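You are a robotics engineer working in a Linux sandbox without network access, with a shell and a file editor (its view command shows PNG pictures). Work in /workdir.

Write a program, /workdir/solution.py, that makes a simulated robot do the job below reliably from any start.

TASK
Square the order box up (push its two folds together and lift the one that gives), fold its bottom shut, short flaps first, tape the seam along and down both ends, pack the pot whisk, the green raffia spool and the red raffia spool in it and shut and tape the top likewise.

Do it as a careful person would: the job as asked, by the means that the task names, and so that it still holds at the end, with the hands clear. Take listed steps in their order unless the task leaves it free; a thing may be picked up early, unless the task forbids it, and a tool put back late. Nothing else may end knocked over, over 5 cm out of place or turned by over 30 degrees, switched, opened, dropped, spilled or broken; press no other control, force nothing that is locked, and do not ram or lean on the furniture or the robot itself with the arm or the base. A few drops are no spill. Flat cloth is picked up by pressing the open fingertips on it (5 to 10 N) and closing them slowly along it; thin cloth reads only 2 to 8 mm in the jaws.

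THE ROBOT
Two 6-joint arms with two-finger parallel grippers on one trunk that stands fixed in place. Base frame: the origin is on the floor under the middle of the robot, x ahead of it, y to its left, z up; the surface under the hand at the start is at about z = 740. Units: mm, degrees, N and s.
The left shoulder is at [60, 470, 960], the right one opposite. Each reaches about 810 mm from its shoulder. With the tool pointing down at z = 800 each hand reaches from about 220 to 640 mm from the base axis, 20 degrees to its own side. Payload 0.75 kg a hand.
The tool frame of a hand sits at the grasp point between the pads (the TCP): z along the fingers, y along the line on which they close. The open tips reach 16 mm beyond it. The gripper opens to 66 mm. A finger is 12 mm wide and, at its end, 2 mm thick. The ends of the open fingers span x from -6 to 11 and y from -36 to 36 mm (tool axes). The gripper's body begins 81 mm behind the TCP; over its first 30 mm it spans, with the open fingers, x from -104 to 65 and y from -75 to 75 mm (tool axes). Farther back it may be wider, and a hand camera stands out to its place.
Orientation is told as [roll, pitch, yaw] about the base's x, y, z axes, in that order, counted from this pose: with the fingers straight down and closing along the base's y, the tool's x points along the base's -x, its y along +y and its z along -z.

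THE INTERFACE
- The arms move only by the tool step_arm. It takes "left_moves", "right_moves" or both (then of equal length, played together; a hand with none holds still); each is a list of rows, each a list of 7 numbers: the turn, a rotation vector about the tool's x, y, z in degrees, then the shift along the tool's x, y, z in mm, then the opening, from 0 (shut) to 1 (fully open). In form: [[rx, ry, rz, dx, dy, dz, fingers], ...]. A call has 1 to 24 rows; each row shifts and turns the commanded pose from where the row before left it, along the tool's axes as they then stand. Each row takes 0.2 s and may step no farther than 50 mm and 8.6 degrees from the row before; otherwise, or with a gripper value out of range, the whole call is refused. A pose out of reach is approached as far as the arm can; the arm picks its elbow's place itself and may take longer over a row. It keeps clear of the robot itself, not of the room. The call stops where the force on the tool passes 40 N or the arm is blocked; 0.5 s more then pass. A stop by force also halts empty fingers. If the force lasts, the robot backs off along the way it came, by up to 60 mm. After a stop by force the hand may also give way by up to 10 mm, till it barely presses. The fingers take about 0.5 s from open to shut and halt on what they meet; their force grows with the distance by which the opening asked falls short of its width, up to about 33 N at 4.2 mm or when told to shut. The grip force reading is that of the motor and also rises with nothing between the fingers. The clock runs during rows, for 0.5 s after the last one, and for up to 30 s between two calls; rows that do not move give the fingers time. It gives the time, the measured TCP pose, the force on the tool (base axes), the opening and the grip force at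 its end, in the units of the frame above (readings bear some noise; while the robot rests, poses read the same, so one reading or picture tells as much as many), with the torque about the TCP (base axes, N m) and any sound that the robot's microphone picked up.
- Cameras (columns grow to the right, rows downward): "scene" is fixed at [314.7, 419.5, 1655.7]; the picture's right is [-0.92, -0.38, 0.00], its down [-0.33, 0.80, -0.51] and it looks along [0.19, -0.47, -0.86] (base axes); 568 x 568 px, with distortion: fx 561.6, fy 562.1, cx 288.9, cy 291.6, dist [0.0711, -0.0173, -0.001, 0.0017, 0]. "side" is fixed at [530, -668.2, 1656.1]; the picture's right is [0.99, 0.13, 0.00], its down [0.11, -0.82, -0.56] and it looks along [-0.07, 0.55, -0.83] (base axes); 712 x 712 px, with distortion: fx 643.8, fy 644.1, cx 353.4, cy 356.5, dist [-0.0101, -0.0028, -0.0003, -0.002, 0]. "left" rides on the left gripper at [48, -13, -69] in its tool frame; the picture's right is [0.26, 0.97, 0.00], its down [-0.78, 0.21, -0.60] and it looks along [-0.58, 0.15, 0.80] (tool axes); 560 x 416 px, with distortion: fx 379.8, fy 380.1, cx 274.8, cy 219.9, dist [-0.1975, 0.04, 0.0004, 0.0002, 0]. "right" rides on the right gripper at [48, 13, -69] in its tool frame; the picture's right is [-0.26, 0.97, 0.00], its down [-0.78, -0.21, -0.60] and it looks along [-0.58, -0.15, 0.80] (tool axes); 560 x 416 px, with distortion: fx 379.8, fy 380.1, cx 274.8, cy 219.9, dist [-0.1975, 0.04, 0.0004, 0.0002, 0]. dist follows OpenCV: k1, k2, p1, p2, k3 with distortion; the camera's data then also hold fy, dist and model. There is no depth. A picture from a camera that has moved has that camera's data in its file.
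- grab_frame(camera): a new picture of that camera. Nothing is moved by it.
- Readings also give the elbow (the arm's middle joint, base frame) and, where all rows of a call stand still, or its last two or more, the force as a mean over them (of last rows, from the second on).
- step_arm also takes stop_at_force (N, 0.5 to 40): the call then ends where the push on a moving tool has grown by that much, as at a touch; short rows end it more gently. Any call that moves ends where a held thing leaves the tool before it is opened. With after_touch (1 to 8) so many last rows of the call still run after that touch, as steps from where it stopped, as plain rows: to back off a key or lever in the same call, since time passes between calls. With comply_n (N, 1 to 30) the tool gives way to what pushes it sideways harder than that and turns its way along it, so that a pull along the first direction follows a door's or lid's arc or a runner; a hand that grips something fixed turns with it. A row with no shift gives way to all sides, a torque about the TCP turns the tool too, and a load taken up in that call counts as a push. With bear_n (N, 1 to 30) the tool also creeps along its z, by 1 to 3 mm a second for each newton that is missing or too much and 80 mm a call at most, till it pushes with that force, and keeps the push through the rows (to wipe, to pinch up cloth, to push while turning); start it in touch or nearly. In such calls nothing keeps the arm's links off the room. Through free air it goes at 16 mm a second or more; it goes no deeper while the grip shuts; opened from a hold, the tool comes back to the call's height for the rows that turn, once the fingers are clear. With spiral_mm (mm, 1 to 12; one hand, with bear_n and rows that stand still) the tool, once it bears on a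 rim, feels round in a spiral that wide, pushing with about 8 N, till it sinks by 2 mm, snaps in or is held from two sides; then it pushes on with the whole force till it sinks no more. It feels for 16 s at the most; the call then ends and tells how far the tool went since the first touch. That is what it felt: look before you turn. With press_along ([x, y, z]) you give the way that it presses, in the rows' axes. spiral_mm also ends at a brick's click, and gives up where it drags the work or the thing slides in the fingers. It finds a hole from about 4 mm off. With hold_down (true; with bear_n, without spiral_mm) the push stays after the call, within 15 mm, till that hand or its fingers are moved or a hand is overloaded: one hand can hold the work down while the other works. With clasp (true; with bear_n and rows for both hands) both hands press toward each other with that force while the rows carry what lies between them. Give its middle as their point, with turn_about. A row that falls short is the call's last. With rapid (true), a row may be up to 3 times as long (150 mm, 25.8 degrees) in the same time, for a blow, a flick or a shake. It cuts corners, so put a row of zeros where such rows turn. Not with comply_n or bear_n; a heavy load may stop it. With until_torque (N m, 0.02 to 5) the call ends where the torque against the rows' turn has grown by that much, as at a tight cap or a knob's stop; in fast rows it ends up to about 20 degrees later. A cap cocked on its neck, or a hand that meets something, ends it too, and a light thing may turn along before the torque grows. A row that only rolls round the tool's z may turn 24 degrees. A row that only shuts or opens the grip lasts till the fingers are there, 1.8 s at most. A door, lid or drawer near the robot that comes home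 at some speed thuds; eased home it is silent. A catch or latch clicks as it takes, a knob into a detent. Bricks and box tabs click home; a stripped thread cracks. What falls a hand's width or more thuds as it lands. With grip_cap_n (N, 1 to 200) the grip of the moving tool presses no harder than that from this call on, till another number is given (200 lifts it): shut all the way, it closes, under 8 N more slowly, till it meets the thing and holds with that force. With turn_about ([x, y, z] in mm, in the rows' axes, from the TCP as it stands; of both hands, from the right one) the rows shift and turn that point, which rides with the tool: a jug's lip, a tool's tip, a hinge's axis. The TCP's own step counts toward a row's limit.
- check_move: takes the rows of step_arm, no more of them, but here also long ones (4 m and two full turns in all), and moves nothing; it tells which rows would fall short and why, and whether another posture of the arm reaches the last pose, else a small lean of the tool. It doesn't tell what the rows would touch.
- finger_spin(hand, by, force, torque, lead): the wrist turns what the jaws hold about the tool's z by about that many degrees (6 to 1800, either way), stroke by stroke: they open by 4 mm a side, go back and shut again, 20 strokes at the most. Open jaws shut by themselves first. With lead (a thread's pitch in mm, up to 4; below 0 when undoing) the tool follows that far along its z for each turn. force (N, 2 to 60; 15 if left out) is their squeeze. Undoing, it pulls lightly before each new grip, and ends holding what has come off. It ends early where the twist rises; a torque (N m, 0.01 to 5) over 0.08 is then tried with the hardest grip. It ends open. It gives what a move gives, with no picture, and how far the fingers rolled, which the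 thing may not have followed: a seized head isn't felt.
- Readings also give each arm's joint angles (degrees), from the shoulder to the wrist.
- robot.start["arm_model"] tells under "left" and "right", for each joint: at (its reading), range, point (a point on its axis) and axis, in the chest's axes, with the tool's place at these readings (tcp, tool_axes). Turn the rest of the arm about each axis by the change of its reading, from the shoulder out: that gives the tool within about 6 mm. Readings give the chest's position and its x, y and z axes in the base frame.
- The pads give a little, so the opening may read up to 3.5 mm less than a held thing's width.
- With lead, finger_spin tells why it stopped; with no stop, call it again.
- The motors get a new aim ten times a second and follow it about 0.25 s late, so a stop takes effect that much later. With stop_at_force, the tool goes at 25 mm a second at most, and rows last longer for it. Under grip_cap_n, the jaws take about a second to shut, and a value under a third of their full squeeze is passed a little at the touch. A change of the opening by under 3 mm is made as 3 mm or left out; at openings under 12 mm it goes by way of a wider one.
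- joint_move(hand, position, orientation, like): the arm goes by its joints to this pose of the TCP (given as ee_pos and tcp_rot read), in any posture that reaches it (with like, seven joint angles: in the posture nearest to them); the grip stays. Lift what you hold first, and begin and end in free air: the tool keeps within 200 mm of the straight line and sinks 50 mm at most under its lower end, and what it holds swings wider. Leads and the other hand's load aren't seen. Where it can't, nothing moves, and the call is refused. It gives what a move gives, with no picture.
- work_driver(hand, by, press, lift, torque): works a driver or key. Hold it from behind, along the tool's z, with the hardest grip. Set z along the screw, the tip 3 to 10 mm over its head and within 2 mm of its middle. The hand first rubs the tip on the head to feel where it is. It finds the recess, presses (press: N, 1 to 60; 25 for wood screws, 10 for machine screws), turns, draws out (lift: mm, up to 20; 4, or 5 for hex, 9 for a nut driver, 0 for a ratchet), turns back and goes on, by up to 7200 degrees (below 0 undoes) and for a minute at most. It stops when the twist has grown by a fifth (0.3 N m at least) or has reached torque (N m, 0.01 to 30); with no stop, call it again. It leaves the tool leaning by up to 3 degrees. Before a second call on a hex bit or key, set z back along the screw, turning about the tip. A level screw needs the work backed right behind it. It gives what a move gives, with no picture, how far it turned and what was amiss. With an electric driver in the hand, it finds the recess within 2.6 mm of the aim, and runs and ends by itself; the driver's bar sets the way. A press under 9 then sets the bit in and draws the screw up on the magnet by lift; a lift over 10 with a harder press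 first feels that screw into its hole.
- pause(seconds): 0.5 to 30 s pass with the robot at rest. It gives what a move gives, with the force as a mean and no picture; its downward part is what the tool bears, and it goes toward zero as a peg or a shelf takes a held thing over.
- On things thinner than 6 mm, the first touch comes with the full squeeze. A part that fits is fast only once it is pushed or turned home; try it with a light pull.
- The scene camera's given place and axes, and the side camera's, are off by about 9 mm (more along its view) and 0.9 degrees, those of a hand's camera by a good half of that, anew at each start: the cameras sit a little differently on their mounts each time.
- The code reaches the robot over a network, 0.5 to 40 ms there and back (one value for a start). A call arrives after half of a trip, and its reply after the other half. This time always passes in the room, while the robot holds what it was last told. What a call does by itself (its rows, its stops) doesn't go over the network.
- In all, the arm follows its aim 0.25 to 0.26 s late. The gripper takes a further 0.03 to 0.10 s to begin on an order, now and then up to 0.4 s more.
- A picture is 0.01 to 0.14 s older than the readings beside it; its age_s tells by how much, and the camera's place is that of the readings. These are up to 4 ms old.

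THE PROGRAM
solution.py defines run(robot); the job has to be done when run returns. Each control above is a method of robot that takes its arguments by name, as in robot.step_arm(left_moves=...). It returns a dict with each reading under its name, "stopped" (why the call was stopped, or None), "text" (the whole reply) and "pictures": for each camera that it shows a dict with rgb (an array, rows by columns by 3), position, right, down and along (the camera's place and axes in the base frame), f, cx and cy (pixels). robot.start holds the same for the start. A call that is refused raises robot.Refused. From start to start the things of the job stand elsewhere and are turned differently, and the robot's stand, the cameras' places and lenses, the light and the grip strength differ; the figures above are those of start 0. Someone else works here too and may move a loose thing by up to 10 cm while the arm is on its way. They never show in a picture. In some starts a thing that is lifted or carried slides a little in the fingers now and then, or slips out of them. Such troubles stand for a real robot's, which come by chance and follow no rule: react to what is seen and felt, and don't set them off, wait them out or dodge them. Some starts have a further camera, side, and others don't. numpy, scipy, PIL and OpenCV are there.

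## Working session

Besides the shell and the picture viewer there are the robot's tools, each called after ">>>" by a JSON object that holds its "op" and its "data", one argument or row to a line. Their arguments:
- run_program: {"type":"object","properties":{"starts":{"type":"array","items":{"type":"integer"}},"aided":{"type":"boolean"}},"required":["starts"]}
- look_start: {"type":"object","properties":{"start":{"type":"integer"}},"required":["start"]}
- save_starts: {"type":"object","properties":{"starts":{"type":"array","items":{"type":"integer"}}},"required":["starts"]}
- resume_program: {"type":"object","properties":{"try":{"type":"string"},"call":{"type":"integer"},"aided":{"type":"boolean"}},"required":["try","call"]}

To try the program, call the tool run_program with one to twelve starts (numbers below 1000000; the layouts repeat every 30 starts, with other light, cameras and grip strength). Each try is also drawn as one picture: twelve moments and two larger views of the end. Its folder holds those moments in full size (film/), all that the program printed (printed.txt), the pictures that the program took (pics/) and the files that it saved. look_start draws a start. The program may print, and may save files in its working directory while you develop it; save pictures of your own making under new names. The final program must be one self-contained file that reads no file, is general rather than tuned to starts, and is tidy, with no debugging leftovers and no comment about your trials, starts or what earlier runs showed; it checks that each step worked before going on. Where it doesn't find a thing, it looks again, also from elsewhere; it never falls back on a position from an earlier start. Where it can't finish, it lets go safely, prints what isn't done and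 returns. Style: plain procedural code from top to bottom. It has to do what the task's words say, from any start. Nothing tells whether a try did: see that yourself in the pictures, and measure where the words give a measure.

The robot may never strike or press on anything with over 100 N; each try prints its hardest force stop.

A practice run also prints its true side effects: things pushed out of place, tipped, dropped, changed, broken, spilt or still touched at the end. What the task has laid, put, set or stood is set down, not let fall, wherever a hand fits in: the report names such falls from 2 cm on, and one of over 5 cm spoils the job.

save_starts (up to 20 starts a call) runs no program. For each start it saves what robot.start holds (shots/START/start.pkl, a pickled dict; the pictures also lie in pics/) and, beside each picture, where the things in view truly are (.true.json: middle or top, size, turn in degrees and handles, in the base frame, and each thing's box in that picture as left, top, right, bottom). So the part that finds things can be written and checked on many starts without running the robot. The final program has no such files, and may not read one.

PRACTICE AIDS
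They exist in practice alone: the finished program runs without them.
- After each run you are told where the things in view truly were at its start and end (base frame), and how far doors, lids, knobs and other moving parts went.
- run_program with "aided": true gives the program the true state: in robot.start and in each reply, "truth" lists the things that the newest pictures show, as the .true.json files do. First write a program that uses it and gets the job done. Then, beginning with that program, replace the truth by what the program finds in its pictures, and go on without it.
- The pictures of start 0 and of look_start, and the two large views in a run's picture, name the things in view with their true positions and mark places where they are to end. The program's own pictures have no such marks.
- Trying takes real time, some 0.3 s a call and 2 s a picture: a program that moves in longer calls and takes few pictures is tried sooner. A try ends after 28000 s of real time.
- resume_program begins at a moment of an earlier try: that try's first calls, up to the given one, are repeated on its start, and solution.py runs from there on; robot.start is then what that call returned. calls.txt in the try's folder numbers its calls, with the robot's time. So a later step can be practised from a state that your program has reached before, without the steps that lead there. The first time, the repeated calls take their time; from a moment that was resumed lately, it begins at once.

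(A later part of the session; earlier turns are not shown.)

```bash
cd /workdir && cat see.py
```

```text
# ---------------------------------------------------------------- seeing

DARK, PLAIN, CARD, RED, GREEN = range(5)
CORNERS = np.array([[i, j, k] for i in (0, 1) for j in (0, 1) for k in (0, 1)])
MARGIN = 70
FINGER = ((14.7, (0.1, 9.7), (32.3, 33.7)), (-39.2, (-17.4, 21.6), (36.7, 54.3)))  # at two z: from and to in x and y


def look(camera):
    """A new picture without its distortion, with its pixels sorted by colour and the outlines of coloured things."""
    picture = call("grab_frame", camera=camera)["pictures"][camera]
    view = {"camera": camera, "place": picture["position"],
            "axes": np.column_stack([picture["right"], picture["down"], picture["along"]])}
    if camera in HANDS:
        p, R, q = reading(camera)
        sag = 0.38 * (np.cross(Z, R[:, 2]) @ jacobian(camera, q)[3:]) * [0, 0, 0, 1, 1, 0]
        view.update(place=R.T @ (view["place"] - p), axes=R.T @ view["axes"], q=q + sag)
    lens = np.array([[picture["f"], 0, picture["cx"]], [0, picture.get("fy", picture["f"]), picture["cy"]], [0, 0, 1]])
    view["lens"] = lens + MARGIN * np.outer(X + Y, Z)
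    size = [length + 2 * MARGIN for length in picture["rgb"].shape[1::-1]]
    maps = cv2.initUndistortRectifyMap(lens, vec(*picture.get("dist", [0] * 5)), None, view["lens"], size, cv2.CV_32FC1)
    rgb = cv2.remap(cv2.GaussianBlur(np.float32(picture["rgb"]), (0, 0), 0.9), *maps, cv2.INTER_LINEAR)
    red, green, blue = np.log(rgb + 4).transpose(2, 0, 1)
    warmth, yellow = red - green + 0.08 * green, green - blue + 0.1 * green  # the same in light and shade
    if camera not in state["table"]:
        x, y, _ = on_level(view, np.indices(size[::-1])[::-1].T, TABLE).T
        zone = (abs(x - 450) < 150) & (abs(y + 100) < 450)
        zone &= (green > np.percentile(green[zone], 96) - 0.2) & (rgb.max(axis=2) < 252)
        state["table"][camera] = [np.median(shade[zone]) for shade in (warmth, yellow, green)]
    warmth, yellow, light = (shade - table for shade, table in zip((warmth, yellow, green), state["table"][camera]))
    lit = rgb.max(axis=2) > 0.13 * np.exp(state["table"][camera][2])
    colours = np.select([~lit, warmth > yellow + 0.3, (warmth < -0.15) & (yellow > 0.2), warmth > 0.07, light > -1.1],
                        [DARK, RED, GREEN, CARD, PLAIN], DARK)
    arms = np.zeros(colours.shape, np.uint8)
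    for _, polygon in silhouettes(view, [part for hand in HANDS if hand != camera for part in arm_parts(hand)]):
        cv2.fillConvexPoly(arms, np.int32(polygon), 1)
    colours[(arms > 0) & (colours == PLAIN)] = DARK
    coloured = ndimage.binary_dilation(cv2.medianBlur(np.uint8(colours > PLAIN), 5))
    clear = ~ndimage.binary_dilation(ndimage.binary_opening(colours == DARK, np.ones((4, 4))), iterations=4)
    return {**view, "colours": np.uint8(colours), "light": light, "shades": np.dstack([warmth, yellow, light]),
            "outline": border(coloured, clear)}


def border(mask, clear):
    """The points on the mask's edge: column, row, the way out, and whether clear of dark things that may hide more."""
    down, right = np.gradient(cv2.GaussianBlur(np.float32(~mask), (0, 0), 2))
    more, edges = np.dstack([right, down, clear]), [np.diff(mask, axis=axis) for axis in (0, 1)]
    return np.vstack([np.hstack([np.argwhere(edge)[:, ::-1] + np.eye(2)[1 - axis] / 2, np.delete(more, 0, axis)[edge]])
                      for axis, edge in enumerate(edges)])


def own_fingers(views):
    """A view in the tool's frame of the open fingers: they are what stays dark in a hand's pictures."""
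    view = {key: value for key, value in views[0].items() if key != "q"}
    column, row = np.int32(view["lens"][:2, 2])
    bright = ndimage.label(np.sort([each["light"] for each in views], axis=0)[-2] > -0.75)[0]
    middle = np.zeros(bright.shape, bool)
    middle[row - 140:row + 140, column - 230:column + 230] = True
    finger = np.array([[x, y, z] for z, xs, ys in FINGER for x in xs for y in ys])
    outline = border(~ndimage.binary_fill_holes(bright == bright[row, column]), middle)
    return {**view, "outline": outline[outline[:, 4] > 0], "parts": [(DARK, finger), (DARK, finger * [1, -1, 1])]}


def standpoint(view):
    """The camera's place and axes when it took the picture."""
    error = errors[view["camera"]]
    p, R = forward(view["camera"], view["q"] + error[6:]) if "q" in view else (ZERO, np.eye(3))
    return p + R @ (view["place"] + error[:3]), R @ view["axes"] @ spin(error[3:6])


def on_level(view, pixels, height):
    """Where the rays through these pixels meet a level plane."""
    eye, R = standpoint(view)
    rays = np.insert(np.asarray(pixels, float), 2, 1, axis=-1) @ (R @ np.linalg.inv(view["lens"])).T
    return eye + rays * (height - eye[2]) / np.minimum(rays[..., 2:], -1e-3)


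def silhouettes(view, parts):
    """The colour and the polygon in the picture of each convex part, the farthest first."""
    eye, R = standpoint(view)
    out = []
    for colour, points in sorted(view.get("parts", parts), key=lambda part: -np.linalg.norm(part[1].mean(axis=0) - eye)):
        seen = (points - eye) @ R @ view["lens"].T
        pixels = seen[:, :2] / np.maximum(seen[:, 2:], 15)
        out.append((colour, pixels[cv2.convexHull(np.float32(pixels), returnPoints=False)[:, 0]]))
    return out


def outside(view, parts, outline):
    """How far each point of an outline lies outside the parts' silhouette (below 0 within), and the way out there."""
    distance, out = np.full(len(outline), 1e3), np.zeros((len(outline), 2))
    for _, polygon in silhouettes(view, parts):
        sides = np.roll(polygon, -1, axis=0) - polygon
        normals = sides[:, ::-1] * [1, -1] / (np.hypot(*sides.T)[:, None] + 1e-9)
        beyond = outline[:, :2] @ normals.T - (polygon * normals).sum(axis=1)
        nearer = beyond.max(axis=1) < distance
        distance[nearer], out[nearer] = beyond[nearer].max(axis=1), normals[beyond[nearer].argmax(axis=1)]
    return distance, out


def along_silhouette(view, parts, limit):
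    """Some of the outline's points that are near the silhouette and face its way."""
    distance, out = outside(view, parts, view["outline"])
    facing = view["outline"][:, 2:4]
    points = view["outline"][(abs(distance) < limit) & ((facing * out).sum(axis=1) > 0.6 * np.hypot(*facing.T))]
    return points[::len(points) // 300 + 1]


def match(views, parts):
    """Up to 1: how well the parts' colours are seen where they would be, and none just beside them."""
    score = area = 0
    for view in views:
        seen = view["colours"][::2, ::2]
        drawn = np.zeros(seen.shape, np.uint8)
        for colour, polygon in silhouettes(view, parts):
            cv2.fillConvexPoly(drawn, np.int32(polygon * 8), colour, shift=4)
        score -= np.count_nonzero((cv2.dilate(drawn, np.ones((9, 9))) > 0) & (cv2.dilate(drawn, None) == 0) & (seen > PLAIN))
        seen, drawn = seen[drawn > 0], drawn[drawn > 0]
        weight = np.where(drawn == CARD, 1, 2)
        score += weight @ ((seen == drawn) * 1.0 - (seen == PLAIN) - 0.3 * ((seen > PLAIN) & (seen != drawn)))
        area += weight @ np.where(seen == DARK, 0.25, 1)
    return score / (area + 20)


def fit(views, shape, guess, spread, reach=(30, 10, 4)):
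    """The numbers, within about `spread` of the guess, with which shape(*numbers) has the outlines seen."""
    change = np.zeros(len(guess))
    for limit in reach:
        parts = shape(*(guess + change * spread))
        near = [along_silhouette(view, parts, limit * 1.5) for view in views]

        def misses(change):
            parts = shape(*(guess + change * spread))
            miss = np.concatenate([outside(view, parts, points)[0] for view, points in zip(views, near)]) / (limit / 3)
            miss = np.where(np.vstack(near)[:, 4], miss, np.maximum(miss, 0))
            return np.r_[np.sign(miss) * np.sqrt(np.log1p(miss ** 2)) * 0.3, change]
        change = least_squares(misses, change, max_nfev=12, xtol=1e-4, ftol=1e-3).x
    return guess + change * spread


def best(views, shape, guesses, spread):
    """The match and the numbers of the best fit from the likeliest guesses."""
    likeliest = sorted(guesses, key=lambda guess: -match(views, shape(*guess)))[:2]
    fits = [fit(views, shape, vec(*guess), vec(*spread[:len(guess)])) for guess in likeliest]
    return max([(match(views, shape(*numbers)), numbers) for numbers in fits], key=lambda pair: pair[0])


def climb(views, shape, guess, strides):
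    """The match and the place that strides in x, y and yaw lead to from a guess, as long as the match grows."""
    top = match(views, shape(*guess)), vec(*guess)
    for stride in strides:
        for _ in range(5):
            turn = top[1][2] if len(guess) == 3 else 0
            moves = (spin(Z * turn) * [1, 1, 0.5]).T[:len(guess), :len(guess)] * stride
            tries = [(match(views, shape(*place)), place) for place in top[1] + np.vstack([moves, -moves])]
            if max(score for score, _ in tries) <= top[0]:
                break
            top = max(tries, key=lambda pair: pair[0])
    return top


def block(corner, *edges):
    return corner + CORNERS @ np.array(edges)


def cylinder(start, end, radius, end_radius=None):
    ring = np.array([heading(angle) for angle in range(0, 360, 18)]) @ axes(end - start, vec(0.3, 0.1, 0.9)).T
    return np.vstack([start + ring * radius, end + ring * (end_radius or radius)])


def arm_parts(hand):
    q, (p, R) = joints(hand), pose(hand)
    elbow = SHOULDER[hand] + spin(Z * MIRROR[hand] * q[0]) @ spin(Y * q[1]) @ vec(60, 0, 300)
    wrist = p - R[:, 2] * WRIST
    links = [cylinder(end + unit(end - start) * 35, start, 52) for start, end in ((SHOULDER[hand], elbow), (elbow, wrist), (p, wrist))]
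    head = [block(vec(-25, -77, -105), X * 50, Y * 154, Z * 40), block(vec(-115, -33, -155), X * 115, Y * 66, Z * 55)]
    return [(DARK, points) for points in links + [p + points @ R.T for points in head]]


def box_parts(middle, u, w, corner, near=(0, 0, 0, 0), far=(0, 0, 0, 0)):
    """The box with its long walls along u. The left, right, front and back flaps on the side w are `near`."""
    n = np.cross(w, u)
    across = u * cos(corner) + n * sin(corner)
    walls, flaps = [], []
    for index, side in enumerate((-1, 1, -1, 1)):
        centre, along, out, width, height, flap, length = (
            (middle + side * u * 137.5, across, side * np.cross(across, w), 75, 57, 69, 74) if index < 2 else
            (middle + side * across * 75, u, side * n, 138, 61, 134, 75.5))
        walls.append(block(centre - along * width - w * height, along * 2 * width, w * 2 * height, out * 3.5))
        for end, angle in ((w, near[index]), (-w, far[index])):
            flaps.append(block(centre + end * height - along * flap, along * 2 * flap,
                               (end * cos(angle) - out * sin(angle)) * length, (out * cos(angle) + end * sin(angle)) * 3.5))
    return [(CARD, points) for points in (np.vstack(walls), *flaps)]


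def lying_box(x, y, yaw, corner=1.6):
    u = heading(yaw)
    return box_parts(vec(x, y, TABLE + 3.5 + 75 * sin(corner)), u, np.cross(u, Z), corner, far=[90 * state["taped"]] * 4)


def standing_box(x, y, yaw, corner, *flaps):
    """The box on its open top flaps, or on its shut bottom once it is turned over."""
    middle, lower = (vec(x, y, TABLE + 64.5), [90] * 4) if state["turned"] else (vec(x, y, TABLE + 136), [0] * 4)
    return box_parts(middle, heading(yaw), Z, corner, flaps, lower)


def any_box(*numbers):
    return standing_box(*numbers) if len(numbers) > 4 else lying_box(*numbers)


def spool(colour, x, y, yaw=None):
    """A raffia spool that stands, or lies with its axis that way."""
    axis = Z if yaw is None else heading(yaw)
    middle = vec(x, y, TABLE + (28 if yaw is None else 26))
    return [(shade, cylinder(middle + axis * start, middle + axis * end, radius))
            for shade, start, end, radius in ((CARD, -28, -25, 26), (colour, -25, 25, 23.5), (CARD, 25, 28, 26))]


def whisk(x, y, yaw):
    """The pot whisk, with its bound end that way."""
    middle, axis = vec(x, y, TABLE + 24), heading(yaw)
    return [(colour, cylinder(middle + axis * start, middle + axis * end, *radii)) for colour, start, end, *radii in
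            ((CARD, -123, 62, 23, 19), (RED, 62, 76, 23), (GREEN, 76, 105, 22), (CARD, 105, 123, 18))]


def tape_gun(x, y, yaw, roll=0):
    """The tape gun with its nose that way. Rolled over about its handle, it shows a grey plate."""
    parts = [(CARD, cylinder(vec(35, 22, -24), vec(35, 22, 24), 54)), (RED, cylinder(vec(35, 22, 24), vec(35, 22, 26), 36)),
             (RED, block(vec(-153, -11, -15), X * 125, Y * 21.6, Z * 30)),
             (CARD, block(vec(146, -39, -24), vec(-69, 95, 0), vec(-1, -1, 0), Z * 48))]
    parts += [(DARK, np.array([(-45, -19, -28), (-45, 37, -28), (70, 42, -28), (153, -28, -28), (145, -41, -28)]))] * (roll > 0)
    return [(colour, vec(x, y, TABLE + 29 - roll / 45) + (points @ spin(X * roll).T - Y * 17) @ spin(Z * yaw).T) for colour, points in parts]


# Each loose thing's shape, a colour that gives it away, and where that colour lies on it.
THINGS = {"pot whisk": (whisk, GREEN, vec(90, 0, 32)),
          "green raffia spool": (lambda *place: spool(GREEN, *place), GREEN, Z * 32),
          "red raffia spool": (lambda *place: spool(RED, *place), RED, Z * 32),
          "tape gun": (tape_gun, RED, vec(35, 5, 56)),
          "upturned tape gun": (lambda *place: tape_gun(*place, 180), RED, vec(-95, -17, 30))}
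GOODS = list(THINGS)[:3]


def handler(name):
    return "left" if name in GOODS else "right"


def recognise(views, name):
    """The match and the place of a thing on the table."""
    shape, colour, mark = THINGS[name]
    patches = []
    for view in views:
        _, _, sizes, middles = cv2.connectedComponentsWithStats(np.uint8(view["colours"] == colour))
        patches += list(on_level(view, middles[1:][sizes[1:, 4] > 25], TABLE + mark[2]))
    found = [(0, None)]
    for patch in patches:
        if 150 < patch[0] < 750 and -250 < patch[1] * -MIRROR[handler(name)] < 850:
            guesses = [(*(patch - spin(Z * yaw) @ mark)[:2], yaw) for yaw in range(0, 360, 8 if mark[0] else 45)]
            guesses += [] if mark[0] else [patch[:2] + (dx, dy) for dx in (-15, 0, 15) for dy in (-15, 0, 15)]
            found.append(climb(views, shape, max(guesses, key=lambda guess: match(views, shape(*guess))), (10, 5, 2)))
    return max(found, key=lambda pair: pair[0])


def calibrate(views, box):
    """Finds the flat box and, from how it looks from many sides, the errors of the cameras and the joints."""
    def shape(x, y, yaw, *rest):
        errors["left"], errors["right"], errors["scene"] = np.split(vec(*rest), (12, 24))
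        return lying_box(x, y, yaw)
    own = [4, 3, 6, 0.35, 0.35, 0.35, 1, 0.7, 0.7, 2.5, 1.7, 2.5]
    spread = vec(50, 50, 10, *own, *own, 9, 9, 9, 1, 1, 1)
    fingers_seen = [own_fingers([view for view in views if view["camera"] == hand]) for hand in HANDS]
    numbers = fit(views + fingers_seen, shape, np.r_[box, np.zeros(30)], spread, (45, 15, 6, 3))
    shape(*numbers)
    return numbers[:3]


def gaze(hand, eye, target, roll=0):
    """A waypoint that puts the hand's camera at `eye` and has it look at `target`."""
    along = unit(target - eye)
    R = spin(along * roll) @ axes(along, -Z) @ axes(vec(-0.58, -0.15 * MIRROR[hand], 0.8), X).T
    return aim(eye, R, at=vec(48, 13 * MIRROR[hand], -69), grip=1)


def viewpoint(hand, target, back, aside, height, roll):
    """A view of the target from that far back toward the hand's shoulder and that far to the side."""
    out = (target - SHOULDER[hand])[:2]
    radius = np.clip(np.linalg.norm(out) - back, 260, 500)
    eye = SHOULDER[hand] + heading(bearing(out) + np.degrees(aside * MIRROR[hand] / radius)) * radius
    return gaze(hand, vec(*eye[:2], height), target, roll * MIRROR[hand])


def overview(hand, attempt=0):
    """A view of the hand's side of the table; each attempt has another."""
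    back, aside = ((220, 0), (280, 170), (200, -170))[attempt % 3]
    y = (170 if hand == "left" else -480) + (0, 180, -180)[attempt // 3]
    return viewpoint(hand, vec(450, y, TABLE), back, aside, 1150, 0)


def survey():
    """Finds the flat box, and on it the errors of the cameras and the joints."""
    for attempt in range(3):
        hover(**{hand: overview(hand, attempt) for hand in HANDS})
        views, close = [look(camera) for camera in ("scene", *HANDS)], []
        guesses = [(x, y, yaw) for x in range(300, 660, 40) for y in range(-460, 80, 40) for yaw in range(-126, -50, 12)]
        _, box = best(views, lying_box, guesses, (50, 50, 10))
        for hand in HANDS:
            for view in ((300, 0, 1100, 0), (150, -200, 1130, -50), (80, 0, 1140, 80), (150, 200, 1130, 50)):
                move(**{hand: viewpoint(hand, vec(*box[:2], TABLE), *view)})
                close.append(look(hand))
                views += [look("scene")] if view[1] else []
            move(**{hand: overview(hand)})
        known = {hand: errors[hand][6:].copy() for hand in HANDS}
        box = calibrate(views + close, box)
        for hand in HANDS:
            arm[hand]["q"] = arm[hand]["q"] + errors[hand][6:] - known[hand]
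        if min(match([view], lying_box(*box)) for view in close) > 0.75:
            return np.r_[box, 0]
    raise Trouble("the flat box is not to be seen")


def seek(*names, attempts=9):
    """Looks over the table for these things, all of one hand's side, and notes their places. Returns the missing."""
    hand, missing, views = handler(names[0]), list(names), []
    for attempt in range(attempts):
        hover(**{hand: overview(hand, attempt)})
        views = views[-1:] + [look(hand)]
        for name in missing[:]:
            score, place = recognise(views, name)
            if score > (0.45 if attempt else 0.6):
                state["places"][name] = place
                missing.remove(name)
        if not missing:
            break
    return missing


def find_box(*guesses, free=HANDS):
    """Looks at the box, which should be about as in one of the guesses, and most likely as in the first.

    A guess holds the box's x, y and yaw, the angle of its corner and, if it stands, those of its upper flaps."""
    target, shut = any_box(*guesses[0])[0][1].mean(axis=0), vec(*guesses[0][4:]) > 80
    spread = (30, 30, 10, 2 if state["taped"] or shut.any() else 12, *[2 if shut.all() else 20] * 4)
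    for back, aside, enough in ((330, 0, 0.78), (270, 170, 0.72), (270, -170, 0.66)):
        hover(**{hand: viewpoint(hand, target, back, aside, 1150, 0) for hand in free})
        views = [look(camera) for camera in ("scene", *free)]
        for span in ([0], range(-3, 4)):
            shifts = [vec(x * 35, y * 35, yaw * 10) for x in span for y in span for yaw in span]
            score, box = best(views, any_box, [(*(guess[:3] + shift), *guess[3:]) for guess in guesses for shift in shifts], spread)
            if score > enough:
                return box
    raise Trouble("the box does not look as it should")
```

```bash
cd /workdir && cat dev.py; cat S; cat V; cat mk
```

```text
# ---- dev only
import os, pickle, glob, sys, time
np.set_printoptions(precision=0, suppress=True, linewidth=200, formatter={'float':lambda x:'%.0f'%x})
_log=open('log.txt','w') if 'runs' in os.getcwd() else None
_print=print
def print(*a):
    if _log: _log.write(' '.join(str(x) for x in a)+'\n'); _log.flush()
    else: _print(*a)
TR={}; D={'n':0}; TRACE={}; SPLIT=set()
_call=call
def note(r):
    for t in r.get('truth') or []: TR[t['name'].replace('order box ','')]=t
def callers():
    f=sys._getframe(2); out=[]
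    while f and f.f_code.co_name not in('stages','run'): out.append((f.f_code.co_name,f.f_lineno)); f=f.f_back
    return [o for o in out if o[0] not in('call','play','move','both','hover','rise','<listcomp>','<dictcomp>','<lambda>','look','snap','tell','wrapped','<genexpr>')]
def call(control,**kw):
    r=_call(control,**kw); D['n']+=1; note(r)
    odd=[l for l in r['text'].split('\n') if not any(l.startswith(k) for k in('time_s','left_','right_','chest')) and 'joints allow' not in l and 'stops so far' not in l and l.strip()]
    odd=[l for l in odd if l!='heard: rip' or not TRACE]
    if odd and control!='grab_frame': print('   #%d'%D['n'],'%s:%d'%(callers()+[('',0)])[0],' | '.join(odd).replace('(the readings are from after the stop)','').replace('the commanded pose is now the measured one','').replace('approached as far as the arm can','')[:150])
    if control=='grab_frame':
        os.makedirs('data',exist_ok=True); c=r['pictures'][kw['camera']]
        pickle.dump({'cam':c,'truth':dict(TR),'read':{h:reading(h) for h in HANDS},'errors':dict(errors),'tag':'/'.join(n for n,_ in callers()[:2]),'name':kw['camera'],'state':{k:v for k,v in state.items() if k not in('robot','reply')}},open('data/%03d_%s.pkl'%(D['n'],kw['camera']),'wb'))
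    return r
def snap(*cams):
    return [call('grab_frame',camera=c)['pictures'][c] for c in cams if c in state['robot'].start['pictures'] or c!='side']
def mark(tag):
    r=state['reply']; os.makedirs('state',exist_ok=True); D['tag']=tag
    pickle.dump({'key':r['right_ee_pos']+r['left_ee_pos'],'arm':arm,'D':D,'TR':TR,'errors':errors,'state':{k:v for k,v in state.items() if k not in('robot','reply')}},open('state/%.1f.pkl'%r['time_s'],'wb'))
    print('== MARK',tag,'call',D['n'],'t',r['time_s'])
def begin(robot):
    if robot.start['time_s']==0: note(robot.start); wake(robot); return None
    t=robot.start['time_s']; key=np.array(robot.start['right_ee_pos']+robot.start['left_ee_pos']); top=None; st=os.getcwd().split('start')[-1].split('_')[0]
    for f in sorted(glob.glob('/workdir/runs/*/state/*.pkl')):
        d=abs(float(os.path.basename(f)[:-4])-t)
        if d<12:
            s=pickle.load(open(f,'rb')); e=np.abs(np.array(s['key'])-key).max()+d/3
            if 'errors' in s and e<16 and (top is None or e<=top[0]): top=(e,f,s)
    if not top: print('NO STATE'); raise SystemExit
    s=top[2]; arm.update(s['arm']); errors.update(s['errors']); state.update(s['state'],robot=robot,reply=robot.start); state.setdefault('taped',state['turned']); state.setdefault('borrowed',False); state['box']=np.r_[state['box'],0] if len(state['box'])==3 else state['box']; D.update(s['D']); TR.update(s['TR']); note(robot.start)
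    print('resumed',top[1][14:],D['tag'],'%.1f'%top[0]); return D['tag']
def errs(*hs):
    return ' | '.join('%s e%s F%s w%.0f q%s'%(h[0],pose(h)[0]-forward(h,arm[h]['q'])[0],np.array(state['reply'][h+'_force']),gap(h),joints(h)) for h in hs or HANDS)
def tbox():
    b=TR['order box']; c=np.array(b['centre']); u=heading(b['yaw']); w=unit(np.array(TR['front bottom flap']['pivot'])-c); w=unit(w-u*(w@u)); n=np.cross(w,u); th=TR['left wall']['now']
    return c+75*(u*cos(th)+n*sin(th))+n*1.75,u,w,th
def truebox():
    if not all(k in TR for k in('order box','front bottom flap','left wall')): return ''
    f=lambda n:'%d'%TR[n]['now'] if n in TR else '?'; C,u,w,th=tbox()
    return 'T%s yaw %.0f wz %.0f th %.0f bot %s top %s'%(C,bearing(u),w[2]*100,th,*[' '.join(f(n+' %s flap'%e) for n in('left','right','front','back')) for e in('bottom','top')])
def tell(tag='',cams=('scene',)):
    snap(*cams); print('  #%d'%D['n'],tag,truebox())
from scipy.spatial import cKDTree
def _g(x,y,z): return np.array([[a,b,15.5-c] for a in np.linspace(*x,max(2,int((x[1]-x[0])/10))) for b in np.linspace(*y,max(2,int((y[1]-y[0])/10))) for c in np.linspace(*z,max(2,int((z[1]-z[0])/10)))])
def hand_points(h,q,grip):
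    p,R=forward(h,q); w=33*grip
    P=[_g((-22,22),(-75,75),(97,118)),_g((45,65),(MIRROR[h]*13-12,MIRROR[h]*13+12),(85,115)),_g((-104,-55),(-31,31),(118,158)),_g((-35,35),(-30,30),(97,230))]
    P+=[np.array([[x,s*(w+y),15.5-t] for t in range(0,97,8) for x in(-1-min(t,54)*.3*0,10+min(t,54)*.22,-min(t,54)*.3) for y in(0,1.4+min(t,60)*.38)]) for s in(-1,1)]
    wr=p-R[:,2]*WRIST; Rs=spin(Z*MIRROR[h]*q[0])@spin(Y*q[1]); el=SHOULDER[h]+Rs@vec(60,0,300)
    return np.vstack([p+np.vstack(P)@R.T]+[wr+(el-wr)*t+d*25 for t in np.linspace(0,1,20) for d in(X,-X,Y,-Y,Z,-Z)])
_play=play
def play(plan,**o):
    n=len(next(iter(plan.values()))); top=(1e3,0)
    for i in sorted({*range(0,n,3),n-1}):
        P=[hand_points(h,*[(plan[h][i] if h in plan else arm[h]).get(k,arm[h][k]) for k in('q','grip')]) for h in HANDS]
        d,j=cKDTree(P[0]).query(P[1],distance_upper_bound=60); k=d.argmin()
        if d[k]<top[0]: top=(d[k],i,P[1][k])
    if top[0]<22: print('   CLOSE %.0f row %d/%d'%(top[0],top[1],n),top[2],'%s:%d'%(callers()+[('',0)])[0])
    return _play(plan,**o)
def wrapped_move(_move=move):
    def wrapped(step=30,turn=7,**ways):
        c=callers(); ways={h:w if isinstance(w,list) else [w] for h,w in ways.items()}; n=max(map(len,ways.values()))
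        if c and c[0][0] in SPLIT and n>1 and sys._getframe(1).f_code.co_name!='hover':
            for i in range(n): wrapped(step,turn,**{h:w[min(i,len(w)-1)] for h,w in ways.items()})
            return
        _move(step,turn,**ways)
        if c and c[0][0] in TRACE and not D.get('busy'):
            D['busy']=1; t=TRACE[c[0][0]]; print(' %s:%d'%c[0],errs(*ways)) if t is not gunrep else 0
            if callable(t): t()
            elif t: tell('',t)
            D['busy']=0
    return wrapped
move=wrapped_move()
def logged(f,say):
    def wrapped(*a,**k):
        r=f(*a,**k); t=say(r,*a)
        if t: print('#%d'%D['n'],f.__name__,t)
        return r
    return wrapped
def _best(r,*a): D['score']=r[0]
best=logged(best,_best)
find_box=logged(find_box,lambda r,*a:'%s %.2f %s'%(r,D['score'],truebox()))
calibrate=logged(calibrate,lambda r,views,*a:'%s min %.2f %s L%s R%s'%(r,min(match([v],lying_box(*r)) for v in views[-8:]),truebox()[:26],errors['left'][6:]*10,errors['right'][6:]*10))
def _miss(name,p):
    t=TR.get(name.replace('tape gun','red tape gun'))
    return '' if t is None or p is None else 'err %s'%(p[:2]-t['centre'][:2])
recognise=logged(recognise,lambda r,v,n:'%s %.2f %s %s'%(n[:5],r[0],r[1],_miss(n,r[1])) if r[0]<0.5 or D.get('all') or (n.replace('tape gun','red tape gun') in TR and np.abs(r[1][:2]-TR[n.replace('tape gun','red tape gun')]['centre'][:2]).max()>11) else '')
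reach_for=logged(reach_for,lambda r,n:'%s %.2f %s %s'%(n[:5],D['score'],state['places'][n],_miss(n,state['places'][n])))
def stages(robot,table,stop=None):
    tag=begin(robot); names=[n for n,_ in table]
    for n,f in table[names.index(tag)+1 if tag in names else 1 if tag else 0:]:
        try: r=f(state.get('box'))
        except Trouble as e: print('TROUBLE',n,e); return
        except Exception:
            import traceback; print(traceback.format_exc()[-900:]); return
        if r is not None: state['box']=r
        mark(n)
        if n==stop: break
def truegun():
    g=TR.get('red tape gun')
    if not g: return None
    c=np.array(g['centre']); h=np.array(g['handles'][0]); p,R0=pose('right')
    def res(x):
        R=spin(x)
        return np.r_[(c+R@vec(-93.4,-17,0)-h),(np.degrees(np.arccos(R[2,2]))-g['tilt']),0.1*(R[:,1]+R0[:,1])*57,wrap(bearing(R[:,0])-g['yaw'])*np.hypot(R[0,0],R[1,0])]
    return c,spin(least_squares(res,rotvec(R0@spin(Y*-50)@np.diag([1.,-1,-1]))).x)
def gunrep(tag='',cams=('scene',)):
    wy=arm['right']['ahead'][-1]
    if not wy['wrench'][:2].any() and wy['wrench'][2]>0 or D.get('lastwy') is wy: return
    D['lastwy']=wy
    TR.pop('red tape gun',0); snap(*cams); t=truegun(); n=' '.join(state['heard']).count('rip'); state['heard'].clear()
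    if not t: print('  g#%d'%D['n'],'no gun'); return
    c,Rg=t; C,u,w,th=tbox(); B=spin(Z*bearing(u)); d=(c+Rg@ROLLER-C-Z*63)@B; e=(fingertip('right',wy['at'])-wy['point'])@B
    print('  g#%d'%D['n'],d,'e',e,'c',vec(Rg[:,2]@u,Rg[2,2])*57,'p%.0f'%np.degrees(np.arctan2(-Rg[2,0],Rg[:,0]@u)),'r'*n,griprep(c,Rg))
def griprep(c,Rg):
    p,R=pose('right'); M=R.T@Rg
    return 'sw%.0f tw%.0f ro%.0f (%s) w%.1f'%(np.degrees(np.arctan2(M[2,0],M[0,0])),M[1,0]*57,M[1,2]*57,' '.join('%.0f'%x for x in (c+Rg@PINCH-p)@R),gap('right'))

roller_offset=logged(roller_offset,lambda r,*a:str(r))
tape_shades=logged(tape_shades,lambda r,*a:'min %.2f med %.2f nan %d%s'%(np.nanmin(r),np.nanmedian(r),np.isnan(r).sum(),' %s'%(r*100) if np.nanmin(r)<.3 else ''))
_find=find_box
def find_box(*g,**k):
    r=_find(*g,**k); state['box']=r; c=callers(); f=sys._getframe(1)
    mark(f.f_locals['action'].__name__ if f.f_code.co_name=='insist' else f.f_code.co_name); return r
def resume(robot,at):
    """the job from a step on"""
    begin(robot); box=state['box']; state.setdefault('home',None)
    T=[('square',square_up),('up',lambda b:insist(stand_up,b,*CLOSING,80,0,0,0,0)),('shut',shut_and_tape),('turn',turn_over)]+[(n[:3],lambda b,n=n:pack(n,b)) for n in GOODS]+[('top',shut_and_tape)]
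    N=[n for n,_ in T]
    for n,f in T[N.index(at[0]):N.index(at[-1])+1]: box=f(box)
def guard(f):
    def run(robot):
        try: f(robot)
        except Exception:
            import traceback; print(traceback.format_exc()[-700:])
        print('END',truebox(),'t',state['reply']['time_s'])
    return run
def foldrep():
    snap('scene'); C,u,w,th=tbox(); c=np.array(TR['order box']['centre']); B=np.column_stack([u,np.cross(Z,u),Z]); o=vec(*(c-u*137.5)[:2],TABLE)
    print('     #%d th %.0f c%s yaw %.0f wz %.0f'%(D['n'],th,c,bearing(u),w[2]*100),'L',(fingertip('left')-o)@B,'R',(fingertip('right',TIP-Y*33)-o)@B-vec(275+150*cos(th),0,150*sin(th)))
flaps_down=logged(flaps_down,lambda r,*a:'' if r else 'NOT DOWN '+truebox())
#!/usr/bin/env python3
# S [run]: only what is not routine
import subprocess,sys,re
t=subprocess.run(['/workdir/L','400',sys.argv[1] if len(sys.argv)>1 else '-'],capture_output=True,text=True).stdout
o=''
for l in t.split('\n'):
    l=re.sub(r' +',' ',l).strip()
    m=re.match(r'(\w+)@(\d+) #(\d+) \[([^]]*)\] ([\d.]+)(?: T\[([^]]*)\] (\S+))?',l)
    if re.match(r'\d{3}_start',l): o+='\n\n'+l+':'
    elif m:
        b=[float(x) for x in m[4].split()]; odd=float(m[5])<.7
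        if m[6]:
            T=[float(x) for x in m[6].split()]; odd|=max(abs(T[0]-b[0]),abs(T[1]-b[1]))>11 or abs(float(m[7])-b[2])>3.5 or bool(re.search(r'wz -?\d\d ',l))
        o+=' %s@%s'%(m[1][:5],m[2])+('['+' '.join(m[4].split()[:3])+']' if m[1] in('spread','shut_and_tape','shove','square_up') else '')+('\n  ! '+l[:130]+'\n' if odd else '')
    elif 'reach_for' in l:
        m=re.search(r'reach_for (\w+).*? (\d\.\d\d) \[',l); e=re.search(r'err \[(\S+) (\S+)\]',l); o+=' <%s%s>'%(m[1][:3],' '+l if float(m[2])<.5 or (e and max(abs(int(e[1])),abs(int(e[2])))>9) else '')
    elif 'roller_offset' in l: o+=' r'+l.split('roller_offset ')[1].replace(' ',',')
    elif l.startswith('g#'):
        g=re.findall(r'\[([^]]*)\]',l); o+=' g(%s/%s)'%(g[0].split()[1],g[2].split()[int(abs(float(g[0].split()[0]))<150 or float(g[0].split()[2])>-8)]) if g else ''
    elif 'tape_shades' in l:
        if float(l.split()[3])<.1: o+='\n  ! '+l+'\n'
    elif 'calibrate' in l: o+=' cal '+l.split(' min ')[1][:4]
    elif re.search(r'recognise|heard: (rip|snap)(, (rip|snap))*$',l) or not l: pass
    else: o+='\n  ! '+l.replace('the force on the tool passed its limit at','')[:150]+'\n'
print(re.sub(r'\n+  !','\n  !',o).strip())
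#!/usr/bin/env python3
# V cols width  run:idx[,idx][:r|c|rc] ...   raw / class pictures of the program's looks (idx = my call number)
from off import *
import sys,glob
ims=[]
for a in sys.argv[3:]:
    r,idx,*m=a.split(':'); m=m[0] if m else 'rc'
    for i in idx.split(','):
        f=glob.glob('runs/%s/data/%03d_*.pkl'%(r.replace('_','_start'),int(i)))[0]; d=pickle.load(open(f,'rb'))
        state.update(d['state']); errors.update(d['errors']); v=view_of(d)
        for k in m:
            im=draw(v,(),k=='r')[100:-100,100:-100].copy(); cv2.putText(im,'%s %s %s'%(r,i,d['name']),(8,40),0,1.4,(0,255,255),3); ims.append(im)
sheet(ims,'v/a.png',int(sys.argv[1]),int(sys.argv[2]))
#!/bin/bash
cd /workdir; cat core.py "$@" > solution.py; python3 -m py_compile solution.py
```

```bash
cd /workdir && for r in 100 104; do for d in runs/${r}_start*; do echo $d; grep -E "^  g#" $d/log.txt | awk '{s=$2; gsub(/\[/,"",s); if (s+0 < -135 || s+0>140) print}' | cut -c1-110; grep -E "tape_shades" $d/log.txt | cut -c1-150 | grep '\['; done; done
```

```text
runs/100_start18
  g#195 [151 -5 -74] e [-2 0 -5] c [4 -9] p150 
  g#213 [-157 -1 -6] e [-1 -8 -18] c [1 3] p101 r
  g#217 [-154 3 -48] e [7 3 -18] c [-0 -0] p26 
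  g#291 [151 -9 -69] e [-3 0 -4] c [-1 -6] p151 rr
  g#309 [-141 -99 14] e [3 -12 -19] c [-5 35] p98 
  g#314 [-156 -37 -24] e [11 4 -8] c [-14 6] p21 
#240 tape_shades min 0.00 med 0.49 nan 0 [43 45 47 49 50 50 51 51 50 50 50 49 49 49 48 1 0 0 10 49]
#337 tape_shades min -0.00 med 0.48 nan 0 [44 46 47 49 50 50 49 49 50 50 49 48 48 47 47 1 0 -0 18 47]
#338 tape_shades min 0.29 med 0.51 nan 0 [57 57 57 57 56 56 55 53 54 52 51 50 49 49 48 29 34 38 42 44]
runs/100_start19
  g#182 [151 -2 -60] e [1 -0 -5] c [-4 -3] p153 r
  g#200 [-155 -6 -5] e [-8 -9 -16] c [-3 2] p97 r
  g#205 [-154 1 -32] e [2 5 -11] c [1 -4] p21 r
  g#416 [152 -5 -68] e [-1 -2 -7] c [3 -9] p150 rrr
  g#434 [-154 -16 -3] e [-1 -9 -16] c [2 7] p99 r
  g#439 [-154 -12 -35] e [8 2 -10] c [-2 4] p22 r
#228 tape_shades min 0.16 med 0.47 nan 0 [42 45 46 48 49 49 49 49 48 48 48 47 47 46 47 27 23 19 17 16]
#229 tape_shades min 0.19 med 0.50 nan 0 [55 56 57 56 56 54 54 53 52 51 50 49 48 48 48 19 20 21 25 31]
#462 tape_shades min 0.18 med 0.47 nan 0 [41 43 45 47 48 49 50 50 49 49 48 47 47 47 47 27 24 19 18 18]
#463 tape_shades min 0.25 med 0.51 nan 0 [56 56 57 56 56 56 55 55 54 52 51 50 49 48 47 25 25 28 31 34]
runs/100_start20
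  g#187 [151 -6 -61] e [2 -0 -6] c [-1 -3] p152 r
  g#205 [-155 -8 -5] e [-6 -9 -16] c [-1 2] p98 r
  g#212 [-154 -1 -20] e [6 3 -0] c [1 -3] p21 r
  g#432 [154 1 -56] e [0 0 -0] c [-3 -4] p151 rrr
  g#450 [-153 -1 2] e [-7 -11 -10] c [-2 1] p98 r
  g#455 [-153 8 -31] e [2 2 -11] c [1 -3] p22 r
#235 tape_shades min 0.19 med 0.49 nan 0 [44 45 47 49 50 51 51 52 51 50 50 49 49 49 49 44 38 29 23 19]
#478 tape_shades min 0.21 med 0.50 nan 0 [44 46 48 50 51 53 53 54 54 52 52 51 51 49 49 35 30 27 23 21]
runs/100_start21
  g#221 [151 -4 -67] e [-2 -1 -6] c [-0 -6] p151 r
  g#239 [-144 -52 17] e [11 0 -8] c [-4 23] p101 
  g#246 [-151 22 -30] e [6 2 -7] c [-1 -12] p23 
  g#323 [153 1 -75] e [-3 -1 -10] c [5 -8] p150 
  g#341 [-154 -11 -1] e [-5 -6 -14] c [-3 9] p99 r
  g#348 [-154 -0 -27] e [3 3 -3] c [-3 -5] p23 r
  g#560 [152 -1 -69] e [-2 1 -7] c [3 -9] p150 rrrr
  g#578 [-153 -4 -1] e [-2 -8 -13] c [2 6] p99 r
  g#583 [-154 -4 -29] e [5 1 -10] c [-3 2] p22 r
  g#662 [153 -6 -51] e [0 -1 0] c [-3 -3] p153 r
  g#680 [-149 -2 4] e [-5 -8 -8] c [-4 0] p98 r
  g#687 [-153 1 -18] e [5 -1 -3] c [2 -4] p21 r
#268 tape_shades min -0.01 med 0.49 nan 0 [47 48 50 50 52 51 53 53 51 52 50 48 50 26 -1 1 1 1 0 2]
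#269 tape_shades min 0.16 med 0.52 nan 0 [60 60 59 57 58 59 55 56 55 52 51 52 51 51 51 16 16 17 22 22]
#370 tape_shades min 0.28 med 0.49 nan 0 [44 44 48 49 49 51 51 50 50 49 48 49 49 48 49 41 36 32 28 28]
#371 tape_shades min 0.15 med 0.52 nan 0 [59 60 59 58 56 55 56 55 53 52 51 51 49 50 51 19 15 17 20 23]
#606 tape_shades min 0.02 med 0.50 nan 0 [48 49 52 52 53 54 55 54 51 51 51 49 51 50 48 26 21 19 13 2]
#607 tape_shades min 0.20 med 0.57 nan 0 [59 58 61 60 62 60 60 60 58 58 56 56 54 54 53 20 21 24 23 23]
#710 tape_shades min 0.23 med 0.49 nan 0 [42 44 46 47 49 51 52 50 50 50 50 50 51 49 48 28 24 24 23 25]
#711 tape_shades min 0.18 med 0.54 nan 0 [60 59 61 60 59 57 58 57 55 55 54 54 51 52 52 21 18 22 22 26]
runs/104_start22
  g#226 [152 -0 -55] e [4 1 -3] c [-2 -0] p153 r sw51 tw-1 ro0 (9 6 2) w21.8
  g#244 [-155 -11 -8] e [0 -14 -19] c [0 2] p98 r sw51 tw4 ro-2 (7 6 -5) w22.4
  g#249 [-155 1 -21] e [7 3 0] c [5 -4] p21  sw51 tw3 ro1 (5 1 -12) w22.0
  g#457 [152 -5 -58] e [3 -3 -5] c [0 0] p151 rrr sw49 tw-2 ro0 (9 5 1) w22.0
  g#475 [-154 -10 -8] e [7 -17 -19] c [1 1] p100 r sw50 tw5 ro-2 (8 5 -7) w22.8
  g#482 [-154 3 -26] e [11 1 -3] c [4 -2] p23 r sw51 tw5 ro0 (6 0 -14) w22.4
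#272 tape_shades min 0.22 med 0.48 nan 0 [43 45 48 49 51 51 51 50 49 49 48 48 48 46 47 38 35 29 25 22]
#273 tape_shades min 0.23 med 0.53 nan 0 [59 59 59 59 59 58 57 56 55 54 52 51 51 51 51 23 27 32 37 40]
#505 tape_shades min 0.18 med 0.49 nan 0 [44 46 49 50 51 52 52 52 52 50 50 50 49 48 47 30 24 22 20 18]
#506 tape_shades min 0.24 med 0.56 nan 0 [58 58 58 58 59 59 59 59 57 56 56 54 52 52 50 37 34 30 28 24]
runs/104_start23
  g#190 [152 -6 -65] e [0 -6 -9] c [-3 0] p154  sw53 tw-1 ro0 (-4 0 -0) w21.7
  g#208 [-155 -13 -8] e [-6 -7 -19] c [-0 2] p98 r sw53 tw2 ro-2 (-3 -2 -0) w22.0
  g#212 [-154 -12 -39] e [3 -4 -20] c [1 -5] p22  sw52 tw2 ro1 (-1 -2 1) w22.0
  g#293 [152 -11 -62] e [-2 -5 -8] c [-2 -1] p154 rr sw53 tw-1 ro-1 (-2 0 2) w21.7
  g#311 [-154 2 -7] e [-5 -4 -17] c [-1 -2] p98 r sw52 tw3 ro-2 (-2 -2 1) w22.0
  g#315 [-154 -1 -40] e [6 -4 -22] c [3 -4] p22  sw52 tw3 ro-1 (1 -2 3) w22.0
  g#397 [153 -2 -52] e [-0 -2 -0] c [-2 -2] p153 r sw54 tw-0 ro-0 (-5 -0 -1) w21.7
  g#415 [-147 -21 9] e [-7 -5 -3] c [-2 2] p95  sw53 tw-1 ro0 (-5 -1 -2) w21.7
  g#421 [-156 -18 -17] e [2 3 -1] c [2 -4] p21  sw53 tw1 ro0 (-2 -2 -0) w22.0
  g#637 [153 -1 -56] e [1 -1 -4] c [-2 -1] p153 rrr sw52 tw-1 ro0 (-0 -1 1) w21.7
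  g#655 [-149 -11 5] e [-8 -6 -8] c [-2 1] p96 r sw52 tw-0 ro0 (-0 -1 1) w21.7
  g#659 [-153 -9 -21] e [2 0 -11] c [0 -4] p21  sw52 tw0 ro0 (2 -1 2) w21.7
  g#737 [153 -6 -62] e [-0 -6 -10] c [-3 0] p154 rr sw53 tw-1 ro0 (-2 0 0) w21.7
  g#755 [-155 -4 -5] e [-6 -7 -18] c [-1 -0] p98 r sw51 tw2 ro-1 (-1 -1 1) w22.0
  g#759 [-154 -1 -33] e [5 -3 -16] c [1 -4] p21  sw52 tw3 ro0 (0 -1 2) w22.0
#237 tape_shades min 0.01 med 0.52 nan 0 [51 52 53 54 55 55 54 54 54 52 52 52 50 50 49 1 1 2 7 8]
#238 tape_shades min 0.10 med 0.56 nan 0 [61 61 61 61 61 60 59 59 57 57 55 54 53 52 52 11 11 10 10 10]
#340 tape_shades min 0.00 med 0.51 nan 0 [49 51 51 54 53 52 52 53 53 51 52 51 50 50 49 1 0 1 7 12]
#341 tape_shades min 0.10 med 0.55 nan 0 [61 61 61 60 60 59 59 57 56 57 54 54 52 51 52 13 13 11 11 10]
#445 tape_shades min 0.08 med 0.50 nan 0 [47 49 51 52 52 53 51 52 51 51 51 51 50 50 50 26 20 14 10 8]
#446 tape_shades min 0.10 med 0.54 nan 0 [61 60 60 60 59 59 58 56 56 55 53 53 52 52 51 15 12 11 10 11]
#684 tape_shades min -0.00 med 0.53 nan 0 [51 53 54 55 56 56 55 56 55 54 53 53 52 50 50 -0 1 1 3 3]
#685 tape_shades min 0.11 med 0.55 nan 0 [60 60 60 61 61 60 59 58 57 56 54 53 52 51 50 13 11 13 14 17]
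#784 tape_shades min 0.15 med 0.53 nan 0 [52 54 55 56 56 56 56 56 56 55 54 53 52 50 51 25 20 18 17 15]
#785 tape_shades min 0.11 med 0.56 nan 0 [59 59 60 60 60 59 59 58 58 57 55 54 53 52 50 13 12 11 13 14]
runs/104_start24
  g#237 [153 -9 -55] e [0 -3 -0] c [-0 -1] p152 r sw49 tw-1 ro-1 (7 2 6) w21.9
  g#261 [-153 1 -17] e [4 -0 1] c [2 -4] p21 r sw49 tw2 ro2 (7 0 -11) w21.9
  g#475 [152 -2 -53] e [-1 -0 -0] c [2 -1] p152 rrr sw48 tw-1 ro-1 (5 2 3) w21.9
  g#499 [-153 1 -14] e [4 1 -1] c [3 -3] p20 r sw50 tw2 ro1 (6 0 -15) w21.9
#286 tape_shades min 0.17 med 0.54 nan 0 [59 59 59 59 58 59 57 56 55 55 53 52 51 51 50 17 18 18 19 21]
#523 tape_shades min 0.22 med 0.46 nan 0 [37 39 41 43 45 48 48 49 50 50 48 49 47 47 46 27 24 24 22 23]
#524 tape_shades min 0.21 med 0.55 nan 0 [58 59 58 59 59 58 58 57 56 55 55 53 52 51 50 23 21 23 25 29]
runs/104_start25
  g#203 [150 3 -55] e [-2 1 -5] c [0 -1] p154 r sw50 tw0 ro-1 (13 2 -9) w21.7
  g#221 [-151 -8 2] e [-11 -7 -10] c [-1 2] p98 r sw50 tw1 ro1 (8 -3 -9) w21.7
  g#227 [-155 -4 -14] e [-2 2 -1] c [4 -3] p21 r sw48 tw3 ro1 (9 -10 -4) w21.8
  g#436 [152 3 -47] e [-1 0 2] c [-1 -2] p153 rrr sw52 tw-0 ro-0 (11 2 -7) w21.7
  g#454 [-136 -3 10] e [3 -10 -1] c [-2 -0] p97 r sw50 tw1 ro1 (5 -3 -6) w21.7
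  g#460 [-152 -0 -2] e [1 -1 5] c [3 -2] p19 r sw49 tw2 ro1 (6 -9 -3) w21.7
#251 tape_shades min 0.24 med 0.51 nan 0 [48 48 50 53 54 55 54 55 55 55 54 52 52 50 49 38 35 26 26 24]
#252 tape_shades min 0.13 med 0.57 nan 0 [60 60 61 62 61 62 60 59 58 56 57 55 55 53 53 14 13 13 14 15]
#484 tape_shades min 0.22 med 0.51 nan 0 [49 51 48 55 56 55 54 56 55 52 54 54 51 51 51 28 25 23 22 22]
#485 tape_shades min 0.18 med 0.58 nan 0 [58 58 60 60 61 60 61 60 61 58 59 56 56 53 53 18 18 18 18 20]
```

```bash
cd /workdir && ls runs/104_start23 && sed -n '200,222p' runs/104_start23/calls.txt | cut -c1-200; grep -n "" runs/104_start23/log.txt | sed -n '25,60p' | cut -c1-200
```

```text
calls.txt
data
film
film.png
log.txt
pics
printed.txt
solution.py
state
200 335.0 s grab_frame
201 335.0 s grab_frame
202 339.9 s step_arm
203 342.6 s step_arm
204 342.6 s grab_frame
205 345.2 s step_arm
206 345.2 s grab_frame
207 347.4 s step_arm
208 347.4 s grab_frame
209 353.1 s step_arm
210 354.8 s step_arm
211 356.7 s step_arm
212 356.7 s grab_frame
213 362.3 s step_arm
214 363.0 s step_arm
215 368.4 s step_arm
216 369.1 s step_arm
217 370.9 s step_arm
218 375.2 s step_arm
219 380.8 s step_arm
220 386.1 s step_arm
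221 386.8 s step_arm
222 388.5 s step_arm
25:  g#194 [104 -0 11] e [-2 1 -1] c [-4 -1] p97 rrr sw53 tw0 ro-0 (-3 -1 0) w21.7
26:#195 roller_offset [0 10]
27:  g#197 [64 1 10] e [-3 3 -1] c [-5 -1] p98 r sw53 tw1 ro1 (-3 -1 1) w21.7
28:#198 roller_offset [-1 7]
29:  g#200 [10 -1 11] e [-5 3 -0] c [-4 -0] p99 r sw52 tw1 ro-0 (-3 -1 0) w21.7
30:#201 roller_offset [-2 7]
31:   #203 touch:1205 heard: rip, rip
32:  g#204 [-54 -2 11] e [-7 4 -1] c [-3 -0] p99 rr sw52 tw2 ro-1 (-3 -1 0) w21.7
33:  g#206 [-110 1 11] e [-8 6 -1] c [-3 -0] p99 r sw52 tw2 ro-1 (-4 -1 0) w22.0
34:  g#208 [-155 -13 -8] e [-6 -7 -19] c [-0 2] p98 r sw53 tw2 ro-2 (-3 -2 -0) w22.0
35:  g#212 [-154 -12 -39] e [3 -4 -20] c [1 -5] p22  sw52 tw2 ro1 (-1 -2 1) w22.0
36:   #213 tape:1240 heard: snap, rip
37:   #215 tape:1242 heard: snap
38:#234 find_box [391 -151 -49 88 90 90 90 90] 0.90 T[397 -148 876] yaw -49 wz 100 th 88 bot 91 93 90 90 top 0 0 2 0
39:== MARK shut_and_tape call 234 t 410.2
40:#237 tape_shades min 0.01 med 0.52 nan 0 [51 52 53 54 55 55 54 54 54 52 52 52 50 50 49 1 1 2 7 8]
41:#238 tape_shades min 0.10 med 0.56 nan 0 [61 61 61 61 61 60 59 59 57 57 55 54 53 52 52 11 11 10 10 10]
42:#242 find_box [392 -151 -49 89 90 90 85 89] 0.90 T[397 -148 876] yaw -49 wz 100 th 88 bot 91 93 90 90 top 0 0 2 0
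43:== MARK shut_and_tape call 242 t 420.3
44:#261 find_box [388 -154 -50 88 90 90 90 90] 0.87 T[394 -151 876] yaw -49 wz 100 th 88 bot 91 93 90 90 top 0 0 4 -2
45:== MARK shut_and_tape call 261 t 449.0
46:#270 reach_for tape  0.78 [579 -528 29] err [-6 0]
47:#282 roller_offset [-15 31]
48:#287 roller_offset [-25 30]
49:  g#293 [152 -11 -62] e [-2 -5 -8] c [-2 -1] p154 rr sw53 tw-1 ro-1 (-2 0 2) w21.7
50:   #294 tape:1225 heard: rip, rip
51:  g#297 [101 -4 10] e [-6 2 -4] c [-5 -1] p98 rrr sw52 tw0 ro1 (-2 -1 2) w21.7
52:#298 roller_offset [-2 -7]
53:  g#300 [63 -4 10] e [-5 2 -1] c [-4 -0] p98 r sw52 tw1 ro-0 (-2 -1 2) w21.7
54:#301 roller_offset [-2 -7]
55:  g#303 [9 -3 11] e [-5 1 -1] c [-5 -0] p99 r sw52 tw1 ro1 (-3 -1 2) w21.7
56:#304 roller_offset [-4 1]
57:   #306 touch:1205 heard: rip, rip
58:  g#307 [-55 -1 11] e [-9 0 -1] c [-5 -1] p99 rr sw52 tw1 ro-0 (-3 -1 1) w22.0
59:  g#309 [-119 3 10] e [-11 3 -3] c [-6 -0] p102 r sw50 tw4 ro1 (-2 -1 1) w22.4
60:   #310 touch:1205 heard: rip, snap
```

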